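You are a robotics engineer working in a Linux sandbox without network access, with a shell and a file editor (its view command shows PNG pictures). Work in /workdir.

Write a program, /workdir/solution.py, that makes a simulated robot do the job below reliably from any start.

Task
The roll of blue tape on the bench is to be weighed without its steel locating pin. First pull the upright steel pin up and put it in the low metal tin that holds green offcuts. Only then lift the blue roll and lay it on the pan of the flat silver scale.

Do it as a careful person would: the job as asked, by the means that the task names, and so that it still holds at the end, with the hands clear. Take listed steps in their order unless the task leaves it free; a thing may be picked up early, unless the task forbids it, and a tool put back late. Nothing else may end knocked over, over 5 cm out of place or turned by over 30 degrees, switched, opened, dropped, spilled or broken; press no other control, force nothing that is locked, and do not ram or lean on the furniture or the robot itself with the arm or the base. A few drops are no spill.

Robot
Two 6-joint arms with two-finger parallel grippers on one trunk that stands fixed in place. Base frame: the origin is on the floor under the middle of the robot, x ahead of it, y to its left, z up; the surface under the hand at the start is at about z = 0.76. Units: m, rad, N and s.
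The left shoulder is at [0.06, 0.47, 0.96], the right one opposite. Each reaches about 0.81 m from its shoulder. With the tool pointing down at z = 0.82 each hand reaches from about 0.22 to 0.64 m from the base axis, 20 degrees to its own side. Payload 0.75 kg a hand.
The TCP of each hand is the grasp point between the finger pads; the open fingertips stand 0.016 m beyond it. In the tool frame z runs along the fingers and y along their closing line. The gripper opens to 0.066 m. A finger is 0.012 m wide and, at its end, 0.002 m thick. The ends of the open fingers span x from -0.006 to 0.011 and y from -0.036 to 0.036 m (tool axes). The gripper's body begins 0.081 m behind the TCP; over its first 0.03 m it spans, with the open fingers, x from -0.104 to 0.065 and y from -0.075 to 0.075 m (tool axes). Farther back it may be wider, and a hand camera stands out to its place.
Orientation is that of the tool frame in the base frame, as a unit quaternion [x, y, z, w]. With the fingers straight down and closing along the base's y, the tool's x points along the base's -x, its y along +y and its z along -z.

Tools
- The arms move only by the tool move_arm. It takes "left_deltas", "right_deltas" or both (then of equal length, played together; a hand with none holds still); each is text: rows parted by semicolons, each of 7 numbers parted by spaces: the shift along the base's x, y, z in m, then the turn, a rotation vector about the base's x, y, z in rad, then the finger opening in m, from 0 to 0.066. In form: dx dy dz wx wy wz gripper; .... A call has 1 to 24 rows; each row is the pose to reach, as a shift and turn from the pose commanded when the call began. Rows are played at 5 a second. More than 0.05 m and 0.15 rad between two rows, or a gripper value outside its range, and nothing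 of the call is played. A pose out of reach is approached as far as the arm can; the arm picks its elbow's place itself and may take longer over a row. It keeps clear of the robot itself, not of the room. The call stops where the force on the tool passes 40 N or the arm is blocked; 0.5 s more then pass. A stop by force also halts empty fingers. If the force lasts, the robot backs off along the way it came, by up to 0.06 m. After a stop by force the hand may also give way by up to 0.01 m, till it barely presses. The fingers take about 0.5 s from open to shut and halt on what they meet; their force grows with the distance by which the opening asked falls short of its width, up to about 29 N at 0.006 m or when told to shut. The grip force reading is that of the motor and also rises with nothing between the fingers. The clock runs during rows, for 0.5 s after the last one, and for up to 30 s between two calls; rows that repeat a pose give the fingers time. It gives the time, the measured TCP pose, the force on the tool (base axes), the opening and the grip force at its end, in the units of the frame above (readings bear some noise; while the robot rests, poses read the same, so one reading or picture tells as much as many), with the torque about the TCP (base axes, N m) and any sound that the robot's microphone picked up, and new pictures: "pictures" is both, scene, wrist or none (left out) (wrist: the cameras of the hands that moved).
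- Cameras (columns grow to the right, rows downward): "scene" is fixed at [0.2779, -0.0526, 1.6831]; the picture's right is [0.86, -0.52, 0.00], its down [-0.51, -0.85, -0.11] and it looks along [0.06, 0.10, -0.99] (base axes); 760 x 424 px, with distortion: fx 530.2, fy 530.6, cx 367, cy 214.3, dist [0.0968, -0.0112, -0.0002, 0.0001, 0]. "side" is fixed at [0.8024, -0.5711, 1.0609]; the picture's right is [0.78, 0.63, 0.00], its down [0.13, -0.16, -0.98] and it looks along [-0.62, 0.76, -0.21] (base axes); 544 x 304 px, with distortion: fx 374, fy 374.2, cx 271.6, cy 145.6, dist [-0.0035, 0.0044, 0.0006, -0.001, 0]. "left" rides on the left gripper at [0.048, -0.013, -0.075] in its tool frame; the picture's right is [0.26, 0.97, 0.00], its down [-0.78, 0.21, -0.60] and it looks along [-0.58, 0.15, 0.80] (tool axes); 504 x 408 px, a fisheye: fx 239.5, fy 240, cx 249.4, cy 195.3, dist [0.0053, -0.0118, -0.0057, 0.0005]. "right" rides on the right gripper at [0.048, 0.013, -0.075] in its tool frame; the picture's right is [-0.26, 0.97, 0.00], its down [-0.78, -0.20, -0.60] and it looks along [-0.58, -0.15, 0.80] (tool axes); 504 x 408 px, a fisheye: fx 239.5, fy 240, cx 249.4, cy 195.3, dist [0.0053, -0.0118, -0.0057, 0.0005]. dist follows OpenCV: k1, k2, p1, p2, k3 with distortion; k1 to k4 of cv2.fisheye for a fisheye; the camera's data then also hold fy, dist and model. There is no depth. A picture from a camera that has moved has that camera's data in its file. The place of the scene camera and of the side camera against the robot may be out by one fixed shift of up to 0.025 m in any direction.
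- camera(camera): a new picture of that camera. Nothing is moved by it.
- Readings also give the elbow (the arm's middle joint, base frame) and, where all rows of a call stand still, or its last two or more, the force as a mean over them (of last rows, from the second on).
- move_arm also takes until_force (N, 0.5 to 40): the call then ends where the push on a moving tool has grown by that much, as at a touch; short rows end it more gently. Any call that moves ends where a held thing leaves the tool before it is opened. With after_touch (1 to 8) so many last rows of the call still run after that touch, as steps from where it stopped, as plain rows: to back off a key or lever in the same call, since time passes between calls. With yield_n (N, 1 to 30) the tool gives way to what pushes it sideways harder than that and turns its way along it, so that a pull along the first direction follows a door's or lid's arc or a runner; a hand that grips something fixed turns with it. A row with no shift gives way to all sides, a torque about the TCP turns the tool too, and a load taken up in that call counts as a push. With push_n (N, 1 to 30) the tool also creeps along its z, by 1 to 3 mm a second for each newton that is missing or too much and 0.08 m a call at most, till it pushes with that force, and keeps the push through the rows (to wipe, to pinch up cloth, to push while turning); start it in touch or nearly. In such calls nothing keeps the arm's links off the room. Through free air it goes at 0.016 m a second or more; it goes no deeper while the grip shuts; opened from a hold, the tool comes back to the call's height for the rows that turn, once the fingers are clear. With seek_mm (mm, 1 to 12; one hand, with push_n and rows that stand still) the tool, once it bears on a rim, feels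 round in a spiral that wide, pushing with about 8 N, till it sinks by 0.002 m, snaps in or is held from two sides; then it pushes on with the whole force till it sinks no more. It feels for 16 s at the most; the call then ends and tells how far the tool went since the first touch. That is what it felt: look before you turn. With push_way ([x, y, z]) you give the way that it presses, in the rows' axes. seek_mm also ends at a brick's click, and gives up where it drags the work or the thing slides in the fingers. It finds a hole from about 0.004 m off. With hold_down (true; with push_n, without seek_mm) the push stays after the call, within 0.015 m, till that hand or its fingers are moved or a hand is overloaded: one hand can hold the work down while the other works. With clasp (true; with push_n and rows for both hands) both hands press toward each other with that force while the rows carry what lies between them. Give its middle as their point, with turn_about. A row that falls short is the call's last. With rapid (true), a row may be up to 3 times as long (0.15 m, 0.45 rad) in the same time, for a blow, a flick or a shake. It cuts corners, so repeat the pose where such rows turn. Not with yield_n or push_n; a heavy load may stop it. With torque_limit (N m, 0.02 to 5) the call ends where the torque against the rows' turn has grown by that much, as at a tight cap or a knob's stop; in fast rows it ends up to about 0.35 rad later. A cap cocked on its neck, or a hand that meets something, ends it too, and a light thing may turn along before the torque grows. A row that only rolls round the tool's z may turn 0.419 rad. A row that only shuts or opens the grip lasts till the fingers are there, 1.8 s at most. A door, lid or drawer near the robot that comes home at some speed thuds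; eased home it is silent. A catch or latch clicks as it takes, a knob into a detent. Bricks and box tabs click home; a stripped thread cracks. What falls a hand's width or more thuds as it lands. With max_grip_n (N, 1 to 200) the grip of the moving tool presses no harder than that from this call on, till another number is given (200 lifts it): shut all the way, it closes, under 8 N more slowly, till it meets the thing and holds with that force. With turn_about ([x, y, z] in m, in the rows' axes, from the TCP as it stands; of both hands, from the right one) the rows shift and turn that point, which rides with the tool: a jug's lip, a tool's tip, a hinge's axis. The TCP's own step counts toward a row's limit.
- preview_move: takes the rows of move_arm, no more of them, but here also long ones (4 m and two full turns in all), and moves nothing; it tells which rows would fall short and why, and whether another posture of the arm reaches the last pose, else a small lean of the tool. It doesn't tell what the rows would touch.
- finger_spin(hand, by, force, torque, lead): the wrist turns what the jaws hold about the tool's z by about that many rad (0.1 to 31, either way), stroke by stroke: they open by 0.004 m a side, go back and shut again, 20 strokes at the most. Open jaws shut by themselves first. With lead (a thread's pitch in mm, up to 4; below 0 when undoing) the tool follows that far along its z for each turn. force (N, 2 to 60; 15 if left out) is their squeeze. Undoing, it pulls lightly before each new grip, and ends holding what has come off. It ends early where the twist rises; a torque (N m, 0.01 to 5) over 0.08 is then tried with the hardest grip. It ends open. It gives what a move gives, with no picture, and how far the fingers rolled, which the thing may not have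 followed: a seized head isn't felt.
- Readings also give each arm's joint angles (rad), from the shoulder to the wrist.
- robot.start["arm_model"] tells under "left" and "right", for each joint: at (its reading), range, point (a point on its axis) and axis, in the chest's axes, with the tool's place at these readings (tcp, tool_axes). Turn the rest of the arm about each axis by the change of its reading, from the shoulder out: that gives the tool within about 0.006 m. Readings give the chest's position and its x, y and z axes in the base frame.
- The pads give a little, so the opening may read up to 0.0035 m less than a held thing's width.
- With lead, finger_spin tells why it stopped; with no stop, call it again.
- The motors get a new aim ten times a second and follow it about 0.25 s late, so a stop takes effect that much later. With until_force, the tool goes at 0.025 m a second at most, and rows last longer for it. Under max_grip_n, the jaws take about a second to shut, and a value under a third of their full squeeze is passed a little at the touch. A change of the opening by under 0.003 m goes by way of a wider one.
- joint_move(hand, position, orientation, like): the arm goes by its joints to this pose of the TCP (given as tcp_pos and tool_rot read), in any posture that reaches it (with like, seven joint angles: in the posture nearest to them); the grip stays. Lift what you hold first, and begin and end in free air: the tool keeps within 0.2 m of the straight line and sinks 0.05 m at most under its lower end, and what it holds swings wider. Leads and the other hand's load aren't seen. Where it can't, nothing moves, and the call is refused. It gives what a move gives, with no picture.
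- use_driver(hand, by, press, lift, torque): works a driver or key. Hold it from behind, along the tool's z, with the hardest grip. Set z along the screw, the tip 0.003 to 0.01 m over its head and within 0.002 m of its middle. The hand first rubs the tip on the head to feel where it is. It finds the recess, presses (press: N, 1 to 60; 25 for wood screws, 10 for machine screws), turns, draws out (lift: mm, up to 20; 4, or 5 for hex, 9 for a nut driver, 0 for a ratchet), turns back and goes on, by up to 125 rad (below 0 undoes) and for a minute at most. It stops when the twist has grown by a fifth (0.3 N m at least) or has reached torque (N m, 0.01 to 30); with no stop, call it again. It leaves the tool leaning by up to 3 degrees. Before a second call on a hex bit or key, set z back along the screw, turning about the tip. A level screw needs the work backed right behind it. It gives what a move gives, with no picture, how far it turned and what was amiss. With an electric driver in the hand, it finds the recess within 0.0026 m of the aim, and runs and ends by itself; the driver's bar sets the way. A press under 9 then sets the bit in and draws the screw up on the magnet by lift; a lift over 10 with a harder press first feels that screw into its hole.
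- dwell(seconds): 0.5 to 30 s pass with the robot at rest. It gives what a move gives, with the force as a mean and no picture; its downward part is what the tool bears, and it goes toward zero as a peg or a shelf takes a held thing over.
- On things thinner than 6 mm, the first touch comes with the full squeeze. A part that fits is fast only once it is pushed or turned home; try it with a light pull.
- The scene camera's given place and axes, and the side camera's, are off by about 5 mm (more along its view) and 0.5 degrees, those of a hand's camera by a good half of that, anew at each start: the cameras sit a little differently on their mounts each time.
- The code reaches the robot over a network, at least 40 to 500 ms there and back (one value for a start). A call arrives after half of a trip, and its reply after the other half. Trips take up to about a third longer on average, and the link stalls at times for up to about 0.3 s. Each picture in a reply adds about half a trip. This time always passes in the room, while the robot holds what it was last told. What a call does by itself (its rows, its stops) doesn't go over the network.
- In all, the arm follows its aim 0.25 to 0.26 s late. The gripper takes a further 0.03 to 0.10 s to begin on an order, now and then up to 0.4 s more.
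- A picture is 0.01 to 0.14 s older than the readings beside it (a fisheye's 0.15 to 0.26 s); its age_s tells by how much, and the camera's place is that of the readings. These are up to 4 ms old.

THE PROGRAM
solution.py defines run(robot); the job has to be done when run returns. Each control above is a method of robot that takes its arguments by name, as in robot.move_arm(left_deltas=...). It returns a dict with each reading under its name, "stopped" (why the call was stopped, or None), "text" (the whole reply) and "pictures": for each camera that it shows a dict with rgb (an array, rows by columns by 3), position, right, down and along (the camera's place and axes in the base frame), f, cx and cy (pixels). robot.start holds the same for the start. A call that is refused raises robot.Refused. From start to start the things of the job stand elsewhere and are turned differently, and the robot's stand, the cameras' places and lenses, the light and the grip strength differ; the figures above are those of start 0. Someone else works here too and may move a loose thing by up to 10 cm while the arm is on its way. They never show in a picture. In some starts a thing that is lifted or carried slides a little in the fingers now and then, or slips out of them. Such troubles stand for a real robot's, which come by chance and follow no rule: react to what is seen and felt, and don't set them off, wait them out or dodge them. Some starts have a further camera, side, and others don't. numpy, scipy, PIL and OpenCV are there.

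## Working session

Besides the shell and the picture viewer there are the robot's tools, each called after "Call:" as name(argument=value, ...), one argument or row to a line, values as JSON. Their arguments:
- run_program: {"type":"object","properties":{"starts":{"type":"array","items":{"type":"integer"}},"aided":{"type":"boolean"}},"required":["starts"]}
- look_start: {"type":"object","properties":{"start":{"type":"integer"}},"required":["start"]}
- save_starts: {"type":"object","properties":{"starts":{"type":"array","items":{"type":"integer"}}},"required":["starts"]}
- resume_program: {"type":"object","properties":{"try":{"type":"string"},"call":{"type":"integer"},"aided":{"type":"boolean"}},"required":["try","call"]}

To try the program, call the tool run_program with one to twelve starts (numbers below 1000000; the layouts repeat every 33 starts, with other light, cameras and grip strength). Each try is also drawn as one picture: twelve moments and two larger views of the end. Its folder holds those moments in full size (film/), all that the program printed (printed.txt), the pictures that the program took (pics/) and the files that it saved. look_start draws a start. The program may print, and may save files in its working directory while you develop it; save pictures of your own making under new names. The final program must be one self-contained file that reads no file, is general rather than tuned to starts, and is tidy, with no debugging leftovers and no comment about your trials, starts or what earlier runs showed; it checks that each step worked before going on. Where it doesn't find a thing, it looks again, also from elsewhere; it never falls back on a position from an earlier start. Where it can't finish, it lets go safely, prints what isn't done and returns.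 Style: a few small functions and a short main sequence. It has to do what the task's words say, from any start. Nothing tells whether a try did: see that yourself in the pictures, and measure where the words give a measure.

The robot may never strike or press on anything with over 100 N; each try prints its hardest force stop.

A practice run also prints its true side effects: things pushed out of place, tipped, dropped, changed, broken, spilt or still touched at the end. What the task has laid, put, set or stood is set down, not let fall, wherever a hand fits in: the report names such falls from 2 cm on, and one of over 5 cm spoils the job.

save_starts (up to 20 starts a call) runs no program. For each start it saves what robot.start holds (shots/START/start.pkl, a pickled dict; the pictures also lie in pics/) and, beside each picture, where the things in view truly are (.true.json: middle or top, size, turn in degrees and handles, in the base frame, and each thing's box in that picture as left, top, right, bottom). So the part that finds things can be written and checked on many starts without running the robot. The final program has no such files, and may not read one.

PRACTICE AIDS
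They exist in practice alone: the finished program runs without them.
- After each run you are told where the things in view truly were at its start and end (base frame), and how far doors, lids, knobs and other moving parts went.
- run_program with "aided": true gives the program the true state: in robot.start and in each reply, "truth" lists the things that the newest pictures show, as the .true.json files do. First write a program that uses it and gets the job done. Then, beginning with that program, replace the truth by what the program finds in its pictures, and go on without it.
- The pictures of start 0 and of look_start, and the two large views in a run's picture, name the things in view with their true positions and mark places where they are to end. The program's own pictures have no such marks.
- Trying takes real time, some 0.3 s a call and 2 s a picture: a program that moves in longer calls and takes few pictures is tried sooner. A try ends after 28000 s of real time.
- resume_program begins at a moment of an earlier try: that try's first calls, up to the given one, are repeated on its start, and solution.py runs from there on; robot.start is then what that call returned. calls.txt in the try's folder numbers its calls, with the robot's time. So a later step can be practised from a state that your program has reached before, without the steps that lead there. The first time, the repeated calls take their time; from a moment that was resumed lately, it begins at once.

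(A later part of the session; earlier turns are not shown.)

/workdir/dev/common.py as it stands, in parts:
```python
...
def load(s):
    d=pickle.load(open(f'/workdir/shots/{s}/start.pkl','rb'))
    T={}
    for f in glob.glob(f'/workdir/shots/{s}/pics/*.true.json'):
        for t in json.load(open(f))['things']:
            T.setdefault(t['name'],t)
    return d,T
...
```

Call:
run_program(
  starts=[52,53,54,55,56,57,58,59,60,61,62,63],
)

```text
start 52: the program ran to its end; ended at 122 s after 65 calls; force stops 0; side effects: none; picture: runs/020_start52/film.png
truly, at the start (base frame, m): locating pin middle [0.37, 0.05, 0.784], turned -90.0 degrees; scrap tin middle [0.503, 0.06, 0.785], turned -69.0 degrees; masking tape middle [0.37, 0.05, 0.772], turned -90.0 degrees; bench scale pan top [0.398, -0.17, 0.778], turned -90.0 degrees; bench scale middle [0.38, -0.17, 0.769], turned -90.0 degrees; bench scale tare button middle [0.281, -0.241, 0.779], slid to -0.0 (shut 0.0, open 0.002); sponge middle [0.56, -0.17, 0.776]; sprue offcut middle [0.485, 0.063, 0.779], turned -69.0 degrees; sprue offcut middle [0.514, 0.074, 0.779], turned -69.0 degrees; sprue offcut middle [0.51, 0.043, 0.779], turned -69.0 degrees; hex key middle [0.55, 0.215, 0.762], turned -65.0 degrees; sample cup middle [0.61, -0.36, 0.793], turned -90.0 degrees; batch card middle [0.565, 0.385, 0.76], its own corners [[0.507, 0.315, 0.76], [0.612, 0.308, 0.76], [0.623, 0.455, 0.76], [0.518, 0.462, 0.76]], 100% lying open; sample cup middle [0.65, -0.445, 0.793], turned -90.0 degrees
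truly, at the end (base frame, m): locating pin middle [0.528, 0.057, 0.788], turned -54.0 degrees; scrap tin middle [0.506, 0.059, 0.785], turned -68.0 degrees; masking tape middle [0.403, -0.163, 0.79], turned -94.0 degrees; bench scale pan top [0.398, -0.17, 0.778], turned -90.0 degrees; bench scale tare button middle [0.281, -0.241, 0.779], slid to -0.0 (shut 0.0, open 0.002); bench scale middle [0.38, -0.17, 0.769], turned -90.0 degrees; batch card middle [0.565, 0.385, 0.76], its own corners [[0.507, 0.315, 0.76], [0.612, 0.308, 0.76], [0.623, 0.455, 0.76], [0.518, 0.462, 0.76]], 100% lying open; sample cup middle [0.61, -0.36, 0.793], turned -90.0 degrees; hex key middle [0.55, 0.215, 0.762], turned -65.0 degrees; sponge middle [0.56, -0.17, 0.776]; sprue offcut middle [0.488, 0.062, 0.779], turned -68.0 degrees; spray bottle middle [0.54, -0.675, 0.895], turned -160.0 degrees; ink pad middle [0.565, 0.545, 0.768], turned -90.0 degrees; sprue offcut middle [0.516, 0.075, 0.779], turned -68.0 degrees; sample cup middle [0.65, -0.445, 0.793], turned -90.0 degrees
truly, parts that move: bench scale tare button slides from 0 (shut) to 2 (open) mm: -0 at the start, -0 to -0 on the way, -0 at the end
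Done: the pin is in the tin and the roll lies on the pan

start 53: the program ran to its end; ended at 114 s after 63 calls; force stops 0; side effects: none; picture: runs/020_start53/film.png
truly, at the start (base frame, m): locating pin middle [0.37, 0.1, 0.784], turned -90.0 degrees; scrap tin middle [0.508, 0.13, 0.785], turned 75.0 degrees; masking tape middle [0.37, 0.1, 0.772], turned -90.0 degrees; bench scale pan top [0.398, -0.12, 0.778], turned -90.0 degrees; bench scale middle [0.38, -0.12, 0.769], turned -90.0 degrees; bench scale tare button middle [0.281, -0.191, 0.779], slid to -0.0 (shut 0.0, open 0.002); sprue offcut middle [0.513, 0.147, 0.779], turned 75.0 degrees; hex key middle [0.55, 0.265, 0.762], turned -65.0 degrees; sprue offcut middle [0.491, 0.125, 0.779], turned 75.0 degrees; sprue offcut middle [0.521, 0.117, 0.779], turned 75.0 degrees; sponge middle [0.56, -0.12, 0.776]; batch card middle [0.565, 0.435, 0.76], its own corners [[0.507, 0.365, 0.76], [0.612, 0.358, 0.76], [0.623, 0.505, 0.76], [0.518, 0.512, 0.76]], 100% lying open; sample cup middle [0.61, -0.31, 0.793], turned -90.0 degrees; ink pad middle [0.565, 0.595, 0.768], turned -90.0 degrees; blank left-hand green plate middle [0.773, 0.089, 0.767], turned -88.0 degrees
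truly, at the end (base frame, m): locating pin middle [0.509, 0.106, 0.788], turned -127.0 degrees; scrap tin middle [0.511, 0.127, 0.785], turned 76.0 degrees; masking tape middle [0.401, -0.116, 0.79], turned -123.0 degrees; bench scale pan top [0.398, -0.12, 0.778], turned -90.0 degrees; bench scale tare button middle [0.281, -0.191, 0.779], slid to -0.0 (shut 0.0, open 0.002); bench scale middle [0.38, -0.12, 0.769], turned -90.0 degrees; hex key middle [0.55, 0.265, 0.762], turned -65.0 degrees; batch card middle [0.565, 0.435, 0.76], its own corners [[0.507, 0.365, 0.76], [0.612, 0.358, 0.76], [0.623, 0.505, 0.76], [0.518, 0.512, 0.76]], 100% lying open; spray bottle trigger middle [0.574, -0.612, 0.985], turned to -0.0 degrees (shut 0.0, open 20.0); sprue offcut middle [0.515, 0.144, 0.779], turned 77.0 degrees; sprue offcut middle [0.493, 0.124, 0.779], turned 75.0 degrees; sample cup middle [0.61, -0.31, 0.793], turned -90.0 degrees; spray bottle middle [0.54, -0.625, 0.895], turned -160.0 degrees; ink pad middle [0.565, 0.595, 0.768], turned -90.0 degrees; sprue offcut middle [0.528, 0.119, 0.779], turned 73.0 degrees; mixing stick middle [0.633, -0.5, 0.831], turned -90.0 degrees
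truly, parts that move: bench scale tare button slides from 0 (shut) to 2 (open) mm: -0 at the start, -0 to -0 on the way, -0 at the end; spray bottle trigger turns from 0 (shut) to 20 (open) degrees: -0 at the start, -0 to -0 on the way, -0 at the end
Done: the pin is in the tin and the roll lies on the pan

start 54: the program ran to its end; ended at 126 s after 62 calls; force stops 0; side effects: none; picture: runs/020_start54/film.png
truly, at the start (base frame, m): locating pin middle [0.37, 0.1, 0.784], turned -90.0 degrees; scrap tin middle [0.518, 0.143, 0.785], turned -47.0 degrees; masking tape middle [0.37, 0.1, 0.772], turned -90.0 degrees; bench scale pan top [0.398, -0.12, 0.778], turned -90.0 degrees; bench scale tare button middle [0.281, -0.191, 0.779], slid to -0.0 (shut 0.0, open 0.002); bench scale middle [0.38, -0.12, 0.769], turned -90.0 degrees; sprue offcut middle [0.501, 0.139, 0.779], turned -47.0 degrees; sprue offcut middle [0.523, 0.16, 0.779], turned -47.0 degrees; sprue offcut middle [0.53, 0.13, 0.779], turned -47.0 degrees; hex key middle [0.55, 0.265, 0.762], turned -65.0 degrees; sponge middle [0.56, -0.12, 0.776]; batch card middle [0.565, 0.435, 0.76], its own corners [[0.508, 0.365, 0.76], [0.612, 0.357, 0.76], [0.623, 0.505, 0.76], [0.518, 0.512, 0.76]], 100% lying open
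truly, at the end (base frame, m): locating pin middle [0.544, 0.147, 0.788], turned -28.0 degrees; scrap tin middle [0.523, 0.142, 0.785], turned -44.0 degrees; masking tape middle [0.405, -0.132, 0.79], turned -86.0 degrees; bench scale pan top [0.398, -0.12, 0.778], turned -90.0 degrees; bench scale tare button middle [0.281, -0.191, 0.779], slid to -0.0 (shut 0.0, open 0.002); bench scale middle [0.38, -0.12, 0.769], turned -90.0 degrees; hex key middle [0.55, 0.265, 0.762], turned -65.0 degrees; batch card middle [0.565, 0.435, 0.76], its own corners [[0.508, 0.365, 0.76], [0.612, 0.357, 0.76], [0.623, 0.505, 0.76], [0.518, 0.512, 0.76]], 100% lying open; sprue offcut middle [0.507, 0.137, 0.779], turned -43.0 degrees; sprue offcut middle [0.528, 0.16, 0.779], turned -43.0 degrees; spray bottle middle [0.54, -0.625, 0.895], turned -160.0 degrees; sample cup middle [0.61, -0.31, 0.793], turned -90.0 degrees; sprue offcut middle [0.534, 0.129, 0.779], turned -46.0 degrees; mixing stick middle [0.633, -0.5, 0.831], turned -90.0 degrees
truly, parts that move: bench scale tare button slides from 0 (shut) to 2 (open) mm: -0 at the start, -0 to -0 on the way, -0 at the end
Done: the pin is in the tin and the roll lies on the pan

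start 55: the program ran to its end; ended at 129 s after 63 calls; force stops 0; side effects: none; picture: runs/020_start55/film.png
truly, at the start (base frame, m): locating pin middle [0.37, 0.15, 0.784], turned -90.0 degrees; scrap tin middle [0.528, 0.14, 0.785], turned 23.0 degrees; masking tape middle [0.37, 0.15, 0.772], turned -90.0 degrees; bench scale pan top [0.398, -0.07, 0.778], turned -90.0 degrees; bench scale tare button middle [0.281, -0.141, 0.779], slid to -0.0 (shut 0.0, open 0.002); bench scale middle [0.38, -0.07, 0.769], turned -90.0 degrees; sprue offcut middle [0.514, 0.151, 0.779], turned 23.0 degrees; sprue offcut middle [0.526, 0.122, 0.779], turned 23.0 degrees; hex key middle [0.55, 0.315, 0.762], turned -65.0 degrees; sprue offcut middle [0.545, 0.147, 0.779], turned 23.0 degrees; sponge middle [0.56, -0.07, 0.776]; batch card middle [0.565, 0.485, 0.76], its own corners [[0.508, 0.415, 0.76], [0.612, 0.407, 0.76], [0.623, 0.555, 0.76], [0.518, 0.562, 0.76]], 100% lying open
truly, at the end (base frame, m): locating pin middle [0.548, 0.124, 0.788], turned -81.0 degrees; scrap tin middle [0.53, 0.138, 0.785], turned 23.0 degrees; masking tape middle [0.398, -0.07, 0.79], turned -103.0 degrees; bench scale pan top [0.398, -0.07, 0.778], turned -90.0 degrees; bench scale tare button middle [0.281, -0.141, 0.779], slid to -0.0 (shut 0.0, open 0.002); spray bottle trigger middle [0.574, -0.563, 0.985], turned to -0.0 degrees (shut 0.0, open 20.0); spray bottle middle [0.54, -0.575, 0.895], turned -160.0 degrees; hex key middle [0.55, 0.315, 0.762], turned -65.0 degrees; bench scale middle [0.38, -0.07, 0.769], turned -90.0 degrees; sprue offcut middle [0.515, 0.149, 0.779], turned 23.0 degrees; sample cup middle [0.61, -0.26, 0.793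], turned -90.0 degrees; batch card middle [0.565, 0.485, 0.76], its own corners [[0.508, 0.415, 0.76], [0.612, 0.407, 0.76], [0.623, 0.555, 0.76], [0.518, 0.562, 0.76]], 100% lying open; sprue offcut middle [0.546, 0.145, 0.779], turned 23.0 degrees; sprue offcut middle [0.528, 0.12, 0.779], turned 24.0 degrees; sample cup middle [0.65, -0.345, 0.793], turned -90.0 degrees
truly, parts that move: bench scale tare button slides from 0 (shut) to 2 (open) mm: -0 at the start, -0 to -0 on the way, -0 at the end; spray bottle trigger turns from 0 (shut) to 20 (open) degrees: -0 at the start, -0 to -0 on the way, -0 at the end
Done: the pin is in the tin and the roll lies on the pan

start 56: the program ran to its end; ended at 111 s after 63 calls; force stops 0; side effects: none; picture: runs/020_start56/film.png
truly, at the start (base frame, m): locating pin middle [0.37, 0.05, 0.784], turned -90.0 degrees; scrap tin middle [0.516, 0.055, 0.785], turned 35.0 degrees; masking tape middle [0.37, 0.05, 0.772], turned -90.0 degrees; bench scale pan top [0.398, -0.17, 0.778], turned -90.0 degrees; bench scale middle [0.38, -0.17, 0.769], turned -90.0 degrees; bench scale tare button middle [0.281, -0.241, 0.779], slid to -0.0 (shut 0.0, open 0.002); sprue offcut middle [0.5, 0.063, 0.779], turned 35.0 degrees; sponge middle [0.56, -0.17, 0.776]; sprue offcut middle [0.518, 0.037, 0.779], turned 35.0 degrees; sprue offcut middle [0.531, 0.065, 0.779], turned 35.0 degrees; hex key middle [0.55, 0.215, 0.762], turned -65.0 degrees; sample cup middle [0.61, -0.36, 0.793], turned -90.0 degrees
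truly, at the end (base frame, m): locating pin middle [0.538, 0.044, 0.788], turned -57.0 degrees; scrap tin middle [0.517, 0.054, 0.785], turned 34.0 degrees; masking tape middle [0.405, -0.159, 0.79], turned -95.0 degrees; bench scale pan top [0.398, -0.17, 0.778], turned -90.0 degrees; bench scale tare button middle [0.281, -0.241, 0.779], slid to -0.0 (shut 0.0, open 0.002); bench scale middle [0.38, -0.17, 0.769], turned -90.0 degrees; batch card middle [0.565, 0.385, 0.76], its own corners [[0.507, 0.315, 0.76], [0.612, 0.308, 0.76], [0.623, 0.455, 0.76], [0.518, 0.462, 0.76]], 100% lying open; sample cup middle [0.61, -0.36, 0.793], turned -90.0 degrees; ink pad middle [0.565, 0.545, 0.768], turned -90.0 degrees; sponge middle [0.56, -0.17, 0.776]; hex key middle [0.55, 0.215, 0.762], turned -65.0 degrees; spray bottle trigger middle [0.574, -0.662, 0.985], turned to -0.0 degrees (shut 0.0, open 20.0)
truly, parts that move: bench scale tare button slides from 0 (shut) to 2 (open) mm: -0 at the start, -0 to -0 on the way, -0 at the end; spray bottle trigger turns from 0 (shut) to 20 (open) degrees: -0 at the start, -0 to -0 on the way, -0 at the end
Done: the pin is in the tin and the roll lies on the pan

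start 57: the program ran to its end; ended at 131 s after 64 calls; force stops 0; side effects: none; picture: runs/020_start57/film.png
truly, at the start (base frame, m): locating pin middle [0.37, 0.1, 0.784], turned -90.0 degrees; scrap tin middle [0.514, 0.069, 0.785], turned -21.0 degrees; masking tape middle [0.37, 0.1, 0.772], turned -90.0 degrees; bench scale pan top [0.398, -0.12, 0.778], turned -90.0 degrees; bench scale middle [0.38, -0.12, 0.769], turned -90.0 degrees; bench scale tare button middle [0.281, -0.191, 0.779], slid to -0.0 (shut 0.0, open 0.002); sponge middle [0.56, -0.12, 0.776]; sprue offcut middle [0.5, 0.058, 0.779], turned -21.0 degrees; sprue offcut middle [0.511, 0.087, 0.779], turned -21.0 degrees; sprue offcut middle [0.531, 0.062, 0.779], turned -21.0 degrees; hex key middle [0.55, 0.265, 0.762], turned -65.0 degrees; sample cup middle [0.61, -0.31, 0.793], turned -90.0 degrees
truly, at the end (base frame, m): locating pin middle [0.521, 0.041, 0.788], turned -99.0 degrees; scrap tin middle [0.514, 0.062, 0.785], turned -24.0 degrees; masking tape middle [0.397, -0.118, 0.79], turned -104.0 degrees; bench scale pan top [0.398, -0.12, 0.778], turned -90.0 degrees; bench scale tare button middle [0.281, -0.191, 0.779], slid to -0.0 (shut 0.0, open 0.002); bench scale middle [0.38, -0.12, 0.769], turned -90.0 degrees; batch card middle [0.565, 0.435, 0.76], its own corners [[0.508, 0.365, 0.76], [0.612, 0.357, 0.76], [0.623, 0.505, 0.76], [0.518, 0.512, 0.76]], 100% lying open; hex key middle [0.55, 0.265, 0.762], turned -65.0 degrees; spray bottle trigger middle [0.574, -0.613, 0.985], turned to -0.0 degrees (shut 0.0, open 20.0); sample cup middle [0.61, -0.31, 0.793], turned -90.0 degrees; spray bottle middle [0.54, -0.625, 0.895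], turned -160.0 degrees; mixing stick middle [0.633, -0.5, 0.831], turned -90.0 degrees
truly, parts that move: bench scale tare button slides from 0 (shut) to 2 (open) mm: -0 at the start, -0 to -0 on the way, -0 at the end; spray bottle trigger turns from 0 (shut) to 20 (open) degrees: -0 at the start, -0 to -0 on the way, -0 at the end
Done: the pin is in the tin and the roll lies on the pan

start 58: the program ran to its end; ended at 121 s after 65 calls; force stops 0; side effects: none; picture: runs/020_start58/film.png
truly, at the start (base frame, m): locating pin middle [0.37, 0.15, 0.784], turned -90.0 degrees; scrap tin middle [0.495, 0.171, 0.785], turned 93.0 degrees; masking tape middle [0.37, 0.15, 0.772], turned -90.0 degrees; bench scale pan top [0.398, -0.07, 0.778], turned -90.0 degrees; bench scale middle [0.38, -0.07, 0.769], turned -90.0 degrees; bench scale tare button middle [0.281, -0.141, 0.779], slid to -0.0 (shut 0.0, open 0.002); sponge middle [0.56, -0.07, 0.776]; sprue offcut middle [0.48, 0.161, 0.779], turned 93.0 degrees; sprue offcut middle [0.494, 0.189, 0.779], turned 93.0 degrees; sprue offcut middle [0.511, 0.163, 0.779], turned 93.0 degrees; sample cup middle [0.61, -0.26, 0.793], turned -90.0 degrees; hex key middle [0.55, 0.315, 0.762], turned -65.0 degrees
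truly, at the end (base frame, m): locating pin middle [0.499, 0.148, 0.788], turned -123.0 degrees; scrap tin middle [0.496, 0.171, 0.785], turned 94.0 degrees; masking tape middle [0.402, -0.063, 0.79], turned -96.0 degrees; bench scale pan top [0.398, -0.07, 0.778], turned -90.0 degrees; bench scale tare button middle [0.281, -0.141, 0.779], slid to -0.0 (shut 0.0, open 0.002); spray bottle trigger middle [0.574, -0.562, 0.985], turned to -0.0 degrees (shut 0.0, open 20.0); spray bottle middle [0.54, -0.575, 0.895], turned -160.0 degrees; sprue offcut middle [0.495, 0.189, 0.779], turned 94.0 degrees; hex key middle [0.55, 0.315, 0.762], turned -65.0 degrees; sprue offcut middle [0.481, 0.161, 0.779], turned 94.0 degrees; bench scale middle [0.38, -0.07, 0.769], turned -90.0 degrees; sprue offcut middle [0.513, 0.165, 0.779], turned 92.0 degrees; mixing stick middle [0.633, -0.45, 0.831], turned -90.0 degrees; batch card middle [0.565, 0.485, 0.76], its own corners [[0.507, 0.415, 0.76], [0.612, 0.408, 0.76], [0.623, 0.555, 0.76], [0.518, 0.562, 0.76]], 100% lying open; sample cup middle [0.61, -0.26, 0.793], turned -90.0 degrees; sample cup middle [0.65, -0.345, 0.793], turned -90.0 degrees
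truly, parts that move: bench scale tare button slides from 0 (shut) to 2 (open) mm: -0 at the start, -0 to -0 on the way, -0 at the end; spray bottle trigger turns from 0 (shut) to 20 (open) degrees: -0 at the start, -0 to -0 on the way, -0 at the end
Done: the pin is in the tin and the roll lies on the pan

start 59: the program ran to its end; ended at 110 s after 62 calls; force stops 0; side effects: none; picture: runs/020_start59/film.png
truly, at the start (base frame, m): locating pin middle [0.37, 0.1, 0.784], turned -90.0 degrees; scrap tin middle [0.52, 0.139, 0.785], turned 11.0 degrees; masking tape middle [0.37, 0.1, 0.772], turned -90.0 degrees; bench scale pan top [0.398, -0.12, 0.778], turned -90.0 degrees; bench scale tare button middle [0.281, -0.191, 0.779], slid to -0.0 (shut 0.0, open 0.002); bench scale middle [0.38, -0.12, 0.769], turned -90.0 degrees; sprue offcut middle [0.508, 0.152, 0.779], turned 11.0 degrees; sprue offcut middle [0.514, 0.122, 0.779], turned 11.0 degrees; sprue offcut middle [0.538, 0.142, 0.779], turned 11.0 degrees; sponge middle [0.56, -0.12, 0.776]; hex key middle [0.55, 0.265, 0.762], turned -65.0 degrees
truly, at the end (base frame, m): locating pin middle [0.539, 0.121, 0.788], turned -93.0 degrees; scrap tin middle [0.524, 0.138, 0.785], turned 12.0 degrees; masking tape middle [0.402, -0.119, 0.79], turned -86.0 degrees; bench scale pan top [0.398, -0.12, 0.778], turned -90.0 degrees; bench scale tare button middle [0.281, -0.191, 0.779], slid to -0.0 (shut 0.0, open 0.002); bench scale middle [0.38, -0.12, 0.769], turned -90.0 degrees; hex key middle [0.55, 0.265, 0.762], turned -65.0 degrees; batch card middle [0.565, 0.435, 0.76], its own corners [[0.508, 0.365, 0.76], [0.612, 0.357, 0.76], [0.623, 0.505, 0.76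], [0.518, 0.512, 0.76]], 100% lying open; sprue offcut middle [0.512, 0.151, 0.779], turned 12.0 degrees; sample cup middle [0.61, -0.31, 0.793], turned -90.0 degrees; spray bottle middle [0.54, -0.625, 0.895], turned -160.0 degrees; sprue offcut middle [0.518, 0.122, 0.779], turned 13.0 degrees; sprue offcut middle [0.542, 0.142, 0.779], turned 12.0 degrees; mixing stick middle [0.633, -0.5, 0.831], turned -90.0 degrees; sponge middle [0.56, -0.12, 0.776]; ink pad middle [0.565, 0.595, 0.768], turned -90.0 degrees
truly, parts that move: bench scale tare button slides from 0 (shut) to 2 (open) mm: -0 at the start, -0 to -0 on the way, -0 at the end; spray bottle trigger turns from 0 (shut) to 20 (open) degrees: -0 at the start, -0 to -0 on the way, -0 at the end
Done: the pin is in the tin and the roll lies on the pan

start 60: the program ran to its end; ended at 121 s after 67 calls; force stops 0; side effects: none; picture: runs/020_start60/film.png
truly, at the start (base frame, m): locating pin middle [0.37, 0.1, 0.784], turned -90.0 degrees; scrap tin middle [0.527, 0.157, 0.785], turned -159.0 degrees; masking tape middle [0.37, 0.1, 0.772], turned -90.0 degrees; bench scale pan top [0.398, -0.12, 0.778], turned -90.0 degrees; bench scale middle [0.38, -0.12, 0.769], turned -90.0 degrees; bench scale tare button middle [0.281, -0.191, 0.779], slid to -0.0 (shut 0.0, open 0.002); sprue offcut middle [0.51, 0.151, 0.779], turned -159.0 degrees; sponge middle [0.56, -0.12, 0.776]; sprue offcut middle [0.53, 0.175, 0.779], turned -159.0 degrees; sprue offcut middle [0.541, 0.146, 0.779], turned -159.0 degrees; hex key middle [0.55, 0.265, 0.762], turned -65.0 degrees; sample cup middle [0.61, -0.31, 0.793], turned -90.0 degrees
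truly, at the end (base frame, m): locating pin middle [0.552, 0.166, 0.788], turned -26.0 degrees; scrap tin middle [0.533, 0.159, 0.785], turned -159.0 degrees; masking tape middle [0.404, -0.119, 0.79], turned -93.0 degrees; bench scale pan top [0.398, -0.12, 0.778], turned -90.0 degrees; bench scale tare button middle [0.281, -0.191, 0.779], slid to -0.0 (shut 0.0, open 0.002); bench scale middle [0.38, -0.12, 0.769], turned -90.0 degrees; spray bottle trigger middle [0.574, -0.612, 0.985], turned to -0.0 degrees (shut 0.0, open 20.0); hex key middle [0.55, 0.265, 0.762], turned -65.0 degrees; batch card middle [0.565, 0.435, 0.76], its own corners [[0.507, 0.365, 0.76], [0.612, 0.358, 0.76], [0.623, 0.505, 0.76], [0.518, 0.512, 0.76]], 100% lying open; spray bottle middle [0.54, -0.625, 0.895], turned -160.0 degrees; sprue offcut middle [0.534, 0.175, 0.779], turned -157.0 degrees; sprue offcut middle [0.518, 0.151, 0.779], turned -162.0 degrees; sample cup middle [0.61, -0.31, 0.793], turned -90.0 degrees; sprue offcut middle [0.545, 0.146, 0.779], turned -162.0 degrees; mixing stick middle [0.633, -0.5, 0.831], turned -90.0 degrees
truly, parts that move: bench scale tare button slides from 0 (shut) to 2 (open) mm: -0 at the start, -0 to -0 on the way, -0 at the end; spray bottle trigger turns from 0 (shut) to 20 (open) degrees: -0 at the start, -0 to -0 on the way, -0 at the end
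Done: the pin is in the tin and the roll lies on the pan

start 61: the program ran to its end; ended at 116 s after 61 calls; force stops 0; side effects: none; picture: runs/020_start61/film.png
truly, at the start (base frame, m): locating pin middle [0.37, 0.1, 0.784], turned -90.0 degrees; scrap tin middle [0.509, 0.121, 0.785], turned -66.0 degrees; masking tape middle [0.37, 0.1, 0.772], turned -90.0 degrees; bench scale pan top [0.398, -0.12, 0.778], turned -90.0 degrees; bench scale tare button middle [0.281, -0.191, 0.779], slid to -0.0 (shut 0.0, open 0.002); bench scale middle [0.38, -0.12, 0.769], turned -90.0 degrees; sprue offcut middle [0.491, 0.123, 0.779], turned -66.0 degrees; sprue offcut middle [0.519, 0.136, 0.779], turned -66.0 degrees; sprue offcut middle [0.516, 0.105, 0.779], turned -66.0 degrees; sponge middle [0.56, -0.12, 0.776]; hex key middle [0.55, 0.265, 0.762], turned -65.0 degrees; sample cup middle [0.61, -0.31, 0.793], turned -90.0 degrees
truly, at the end (base frame, m): locating pin middle [0.535, 0.115, 0.788], turned -44.0 degrees; scrap tin middle [0.512, 0.118, 0.785], turned -68.0 degrees; masking tape middle [0.402, -0.11, 0.79], turned -86.0 degrees; bench scale pan top [0.398, -0.12, 0.778], turned -90.0 degrees; bench scale tare button middle [0.281, -0.191, 0.779], slid to -0.0 (shut 0.0, open 0.002); bench scale middle [0.38, -0.12, 0.769], turned -90.0 degrees; batch card middle [0.565, 0.435, 0.76], its own corners [[0.507, 0.365, 0.76], [0.612, 0.358, 0.76], [0.623, 0.505, 0.76], [0.518, 0.512, 0.76]], 100% lying open; hex key middle [0.55, 0.265, 0.762], turned -65.0 degrees; spray bottle trigger middle [0.574, -0.612, 0.985], turned to -0.0 degrees (shut 0.0, open 20.0); sample cup middle [0.61, -0.31, 0.793], turned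 -90.0 degrees; sprue offcut middle [0.494, 0.121, 0.779], turned -68.0 degrees; spray bottle middle [0.54, -0.625, 0.895], turned -160.0 degrees; sprue offcut middle [0.523, 0.133, 0.779], turned -68.0 degrees; ink pad middle [0.565, 0.595, 0.768], turned -90.0 degrees; mixing stick middle [0.633, -0.5, 0.831], turned -90.0 degrees
truly, parts that move: bench scale tare button slides from 0 (shut) to 2 (open) mm: -0 at the start, -0 to -0 on the way, -0 at the end; spray bottle trigger turns from 0 (shut) to 20 (open) degrees: -0 at the start, -0 to -0 on the way, -0 at the end
Done: the pin is in the tin and the roll lies on the pan

start 62: the program ran to its end; ended at 135 s after 68 calls; force stops 0; side effects: none; picture: runs/020_start62/film.png
truly, at the start (base frame, m): locating pin middle [0.37, 0.05, 0.784], turned -90.0 degrees; scrap tin middle [0.506, 0.011, 0.785], turned 104.0 degrees; masking tape middle [0.37, 0.05, 0.772], turned -90.0 degrees; bench scale pan top [0.398, -0.17, 0.778], turned -90.0 degrees; sprue offcut middle [0.501, 0.028, 0.779], turned 104.0 degrees; sprue offcut middle [0.493, -0.002, 0.779], turned 104.0 degrees; sprue offcut middle [0.523, 0.006, 0.779], turned 104.0 degrees; hex key middle [0.55, 0.215, 0.762], turned -65.0 degrees; bench scale tare button middle [0.281, -0.241, 0.779], slid to -0.0 (shut 0.0, open 0.002); bench scale middle [0.38, -0.17, 0.769], turned -90.0 degrees; sponge middle [0.56, -0.17, 0.776]; batch card middle [0.565, 0.385, 0.76], its own corners [[0.508, 0.315, 0.76], [0.612, 0.307, 0.76], [0.623, 0.455, 0.76], [0.518, 0.462, 0.76]], 100% lying open
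truly, at the end (base frame, m): locating pin middle [0.524, 0.029, 0.788], turned -94.0 degrees; scrap tin middle [0.508, 0.013, 0.785], turned 105.0 degrees; masking tape middle [0.403, -0.167, 0.79], turned -112.0 degrees; bench scale pan top [0.398, -0.17, 0.778], turned -90.0 degrees; bench scale tare button middle [0.281, -0.241, 0.779], slid to -0.0 (shut 0.0, open 0.002); bench scale middle [0.38, -0.17, 0.769], turned -90.0 degrees; batch card middle [0.565, 0.385, 0.76], its own corners [[0.508, 0.315, 0.76], [0.612, 0.307, 0.76], [0.623, 0.455, 0.76], [0.518, 0.462, 0.76]], 100% lying open; hex key middle [0.55, 0.215, 0.762], turned -65.0 degrees; ink pad middle [0.565, 0.545, 0.768], turned -90.0 degrees; sample cup middle [0.61, -0.36, 0.793], turned -90.0 degrees; sponge middle [0.56, -0.17, 0.776]
truly, parts that move: bench scale tare button slides from 0 (shut) to 2 (open) mm: -0 at the start, -0 to -0 on the way, -0 at the end; spray bottle trigger turns from 0 (shut) to 20 (open) degrees: -0 at the start, -0 to -0 on the way, -0 at the end
Done: the pin is in the tin and the roll lies on the pan

start 63: the program ran to its end; ended at 162 s after 79 calls; force stops 0; side effects: none; picture: runs/020_start63/film.png
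truly, at the start (base frame, m): locating pin middle [0.37, 0.0, 0.784], turned -90.0 degrees; scrap tin middle [0.518, 0.025, 0.785], turned 132.0 degrees; masking tape middle [0.37, 0.0, 0.772], turned -90.0 degrees; bench scale pan top [0.398, -0.22, 0.778], turned -90.0 degrees; sprue offcut middle [0.506, 0.038, 0.779], turned 132.0 degrees; bench scale middle [0.38, -0.22, 0.769], turned -90.0 degrees; bench scale tare button middle [0.281, -0.291, 0.779], slid to -0.0 (shut 0.0, open 0.002); sprue offcut middle [0.513, 0.008, 0.779], turned 132.0 degrees; sprue offcut middle [0.536, 0.029, 0.779], turned 132.0 degrees; hex key middle [0.55, 0.165, 0.762], turned -65.0 degrees; sponge middle [0.56, -0.22, 0.776]; sample cup middle [0.61, -0.41, 0.793], turned -90.0 degrees; batch card middle [0.565, 0.335, 0.76], its own corners [[0.508, 0.265, 0.76], [0.612, 0.257, 0.76], [0.623, 0.405, 0.76], [0.518, 0.412, 0.76]], 100% lying open
truly, at the end (base frame, m): locating pin middle [0.534, 0.008, 0.788], turned 8.0 degrees; scrap tin middle [0.525, 0.012, 0.785], turned 132.0 degrees; masking tape middle [0.4, -0.219, 0.79], turned -69.0 degrees; bench scale pan top [0.398, -0.22, 0.778], turned -90.0 degrees; bench scale tare button middle [0.281, -0.291, 0.779], slid to -0.0 (shut 0.0, open 0.002); bench scale middle [0.38, -0.22, 0.769], turned -90.0 degrees; batch card middle [0.565, 0.335, 0.76], its own corners [[0.508, 0.265, 0.76], [0.612, 0.257, 0.76], [0.623, 0.405, 0.76], [0.518, 0.412, 0.76]], 100% lying open; ink pad middle [0.565, 0.495, 0.768], turned -90.0 degrees; sponge middle [0.56, -0.22, 0.776]; sample cup middle [0.61, -0.41, 0.793], turned -90.0 degrees; hex key middle [0.55, 0.165, 0.762], turned -65.0 degrees
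truly, parts that move: bench scale tare button slides from 0 (shut) to 2 (open) mm: -0 at the start, -0 to -0 on the way, -0 at the end
Setback in putting the pin in the tin: it slipped out of the fingers
Done: the pin is in the tin and the roll lies on the pan
```

View /workdir/runs/020_start63/film.png

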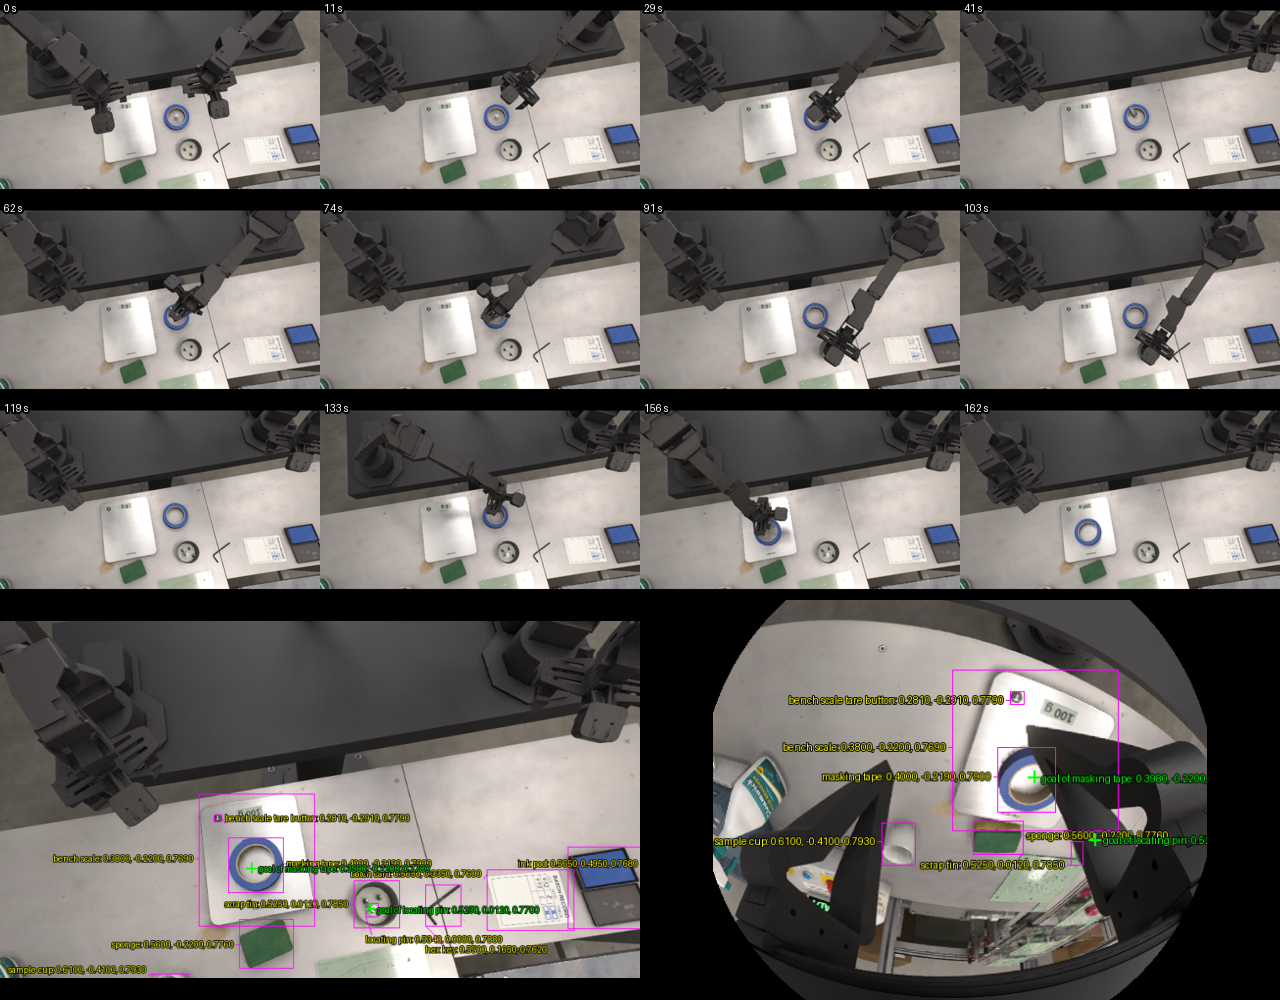

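```bash
cd /workdir/runs; ls 020_start63 020_start63/film; ls 020_start63/pics | grep png | tr '\n' ' '; echo; cat 020_start63/printed.txt; head -c 2500 020_start63/calls.txt
```

```text
020_start63:
calls.txt
film
film.png
pics
printed.txt
solution.py

020_start63/film:
00_0s.png
01_11s.png
02_29s.png
03_41s.png
04_62s.png
05_74s.png
06_91s.png
07_103s.png
08_119s.png
09_133s.png
10_156s.png
11_162s.png
000_left.png 000_right.png 000_scene.png 000_side.png 003_scene.png 006_left.png 008_left.png 012_left.png 014_left.png 017_left.png 020_left.png 026_scene.png 029_left.png 031_left.png 035_left.png 038_left.png 041_left.png 043_left.png 052_left.png 054_left.png 057_left.png 060_left.png 070_left.png 074_scene.png 077_right.png 079_right.png 081_right.png 084_right.png 089_right.png 091_scene.png 092_right.png 100_scene.png 
Setback in putting the pin in the tin: it slipped out of the fingers
Done: the pin is in the tin and the roll lies on the pan
1 2.2 s joint_move
2 3.7 s joint_move
3 3.9 s camera
4 10.6 s move_arm
5 11.5 s move_arm
6 13.3 s move_arm
7 14.2 s move_arm
8 17.3 s move_arm
9 18.6 s move_arm
10 19.5 s move_arm
11 22.2 s move_arm
12 23.1 s move_arm
13 25.5 s move_arm
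14 26.4 s move_arm
15 29.0 s move_arm
16 29.9 s move_arm
17 31.7 s move_arm
18 33.8 s move_arm
19 36.4 s move_arm
20 40.5 s move_arm
21 40.8 s camera
22 47.8 s move_arm
23 48.7 s move_arm
24 50.6 s move_arm
25 51.5 s move_arm
26 56.3 s move_arm
27 61.1 s move_arm
28 62.0 s move_arm
29 64.7 s move_arm
30 65.6 s move_arm
31 68.0 s move_arm
32 68.9 s move_arm
33 71.6 s move_arm
34 72.5 s move_arm
35 74.5 s move_arm
36 75.6 s move_arm
37 77.5 s move_arm
38 80.2 s move_arm
39 86.0 s move_arm
40 86.9 s move_arm
41 90.1 s move_arm
42 91.0 s move_arm
43 93.4 s move_arm
44 94.3 s move_arm
45 97.0 s move_arm
46 98.0 s move_arm
47 100.8 s move_arm
48 102.6 s move_arm
49 104.1 s move_arm
50 105.6 s move_arm
51 106.7 s move_arm
52 108.4 s move_arm
53 110.5 s move_arm
54 111.5 s move_arm
55 114.4 s move_arm
56 118.9 s move_arm
57 119.1 s camera
58 125.9 s move_arm
59 126.8 s move_arm
60 129.4 s move_arm
61 130.3 s move_arm
62 132.4 s move_arm
63 133.3 s move_arm
64 135.6 s move_arm
65 136.5 s move_arm
66 137.9 s move_arm
67 139.8 s move_arm
68 142.0 s move_arm
69 142.9 s move_arm
70 146.4 s move_arm
71 146.6 s camera
72 148.2 s move_arm
73 150.3 s move_arm
74 152.2 s move_arm
75 153.3 s move_arm
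76 155.7 s move_arm
77 158.2 s move_arm
78 161.4 s move_arm
79 161.6 s camera
```

```bash
cd /workdir/runs; python - <<'E'
import glob,json,cv2,numpy as np,os
ends={52:(.506,.059),53:(.511,.127),54:(.523,.142),55:(.53,.138),56:(.517,.054),57:(.514,.062),58:(.496,.171),59:(.524,.138),60:(.533,.159),61:(.512,.118),62:(.508,.013),63:(.525,.012)}
pans={52:-.17,53:-.12,54:-.12,55:-.07,56:-.17,57:-.12,58:-.07,59:-.12,60:-.12,61:-.12,62:-.17,63:-.22}
tiles=[]
for s,(x,y) in ends.items():
    d=f'020_start{s}/pics'
    f=sorted(glob.glob(d+'/*_scene.png'))[-1]; im=cv2.imread(f); j=json.load(open(f[:-4]+'.json'))
    A=np.array([j['right'],j['down'],j['along']])
    def pr(p):
        q=A@(np.array(p)-j['position']); u=q[:2]/q[2]; r=u@u; u=u*(1+j['dist'][0]*r+j['dist'][1]*r*r); return u*j['f']+[j['cx'],j['cy']]
    a=cv2.getRectSubPix(im,(72,72),tuple(map(float,pr([x,y,.785]))))
    b=cv2.getRectSubPix(im,(200,200),tuple(map(float,pr([.38,pans[s],.78]))))
    t=np.hstack([cv2.resize(a,(240,240),interpolation=cv2.INTER_CUBIC),cv2.resize(b,(240,240),interpolation=cv2.INTER_CUBIC)])
    cv2.putText(t,str(s),(4,20),0,.7,(0,0,255),2); tiles.append(t)
cv2.imwrite('/tmp/ends020.png',np.vstack([np.hstack(tiles[i:i+3]) for i in range(0,12,3)]))
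E
```

```text
(no output)
```

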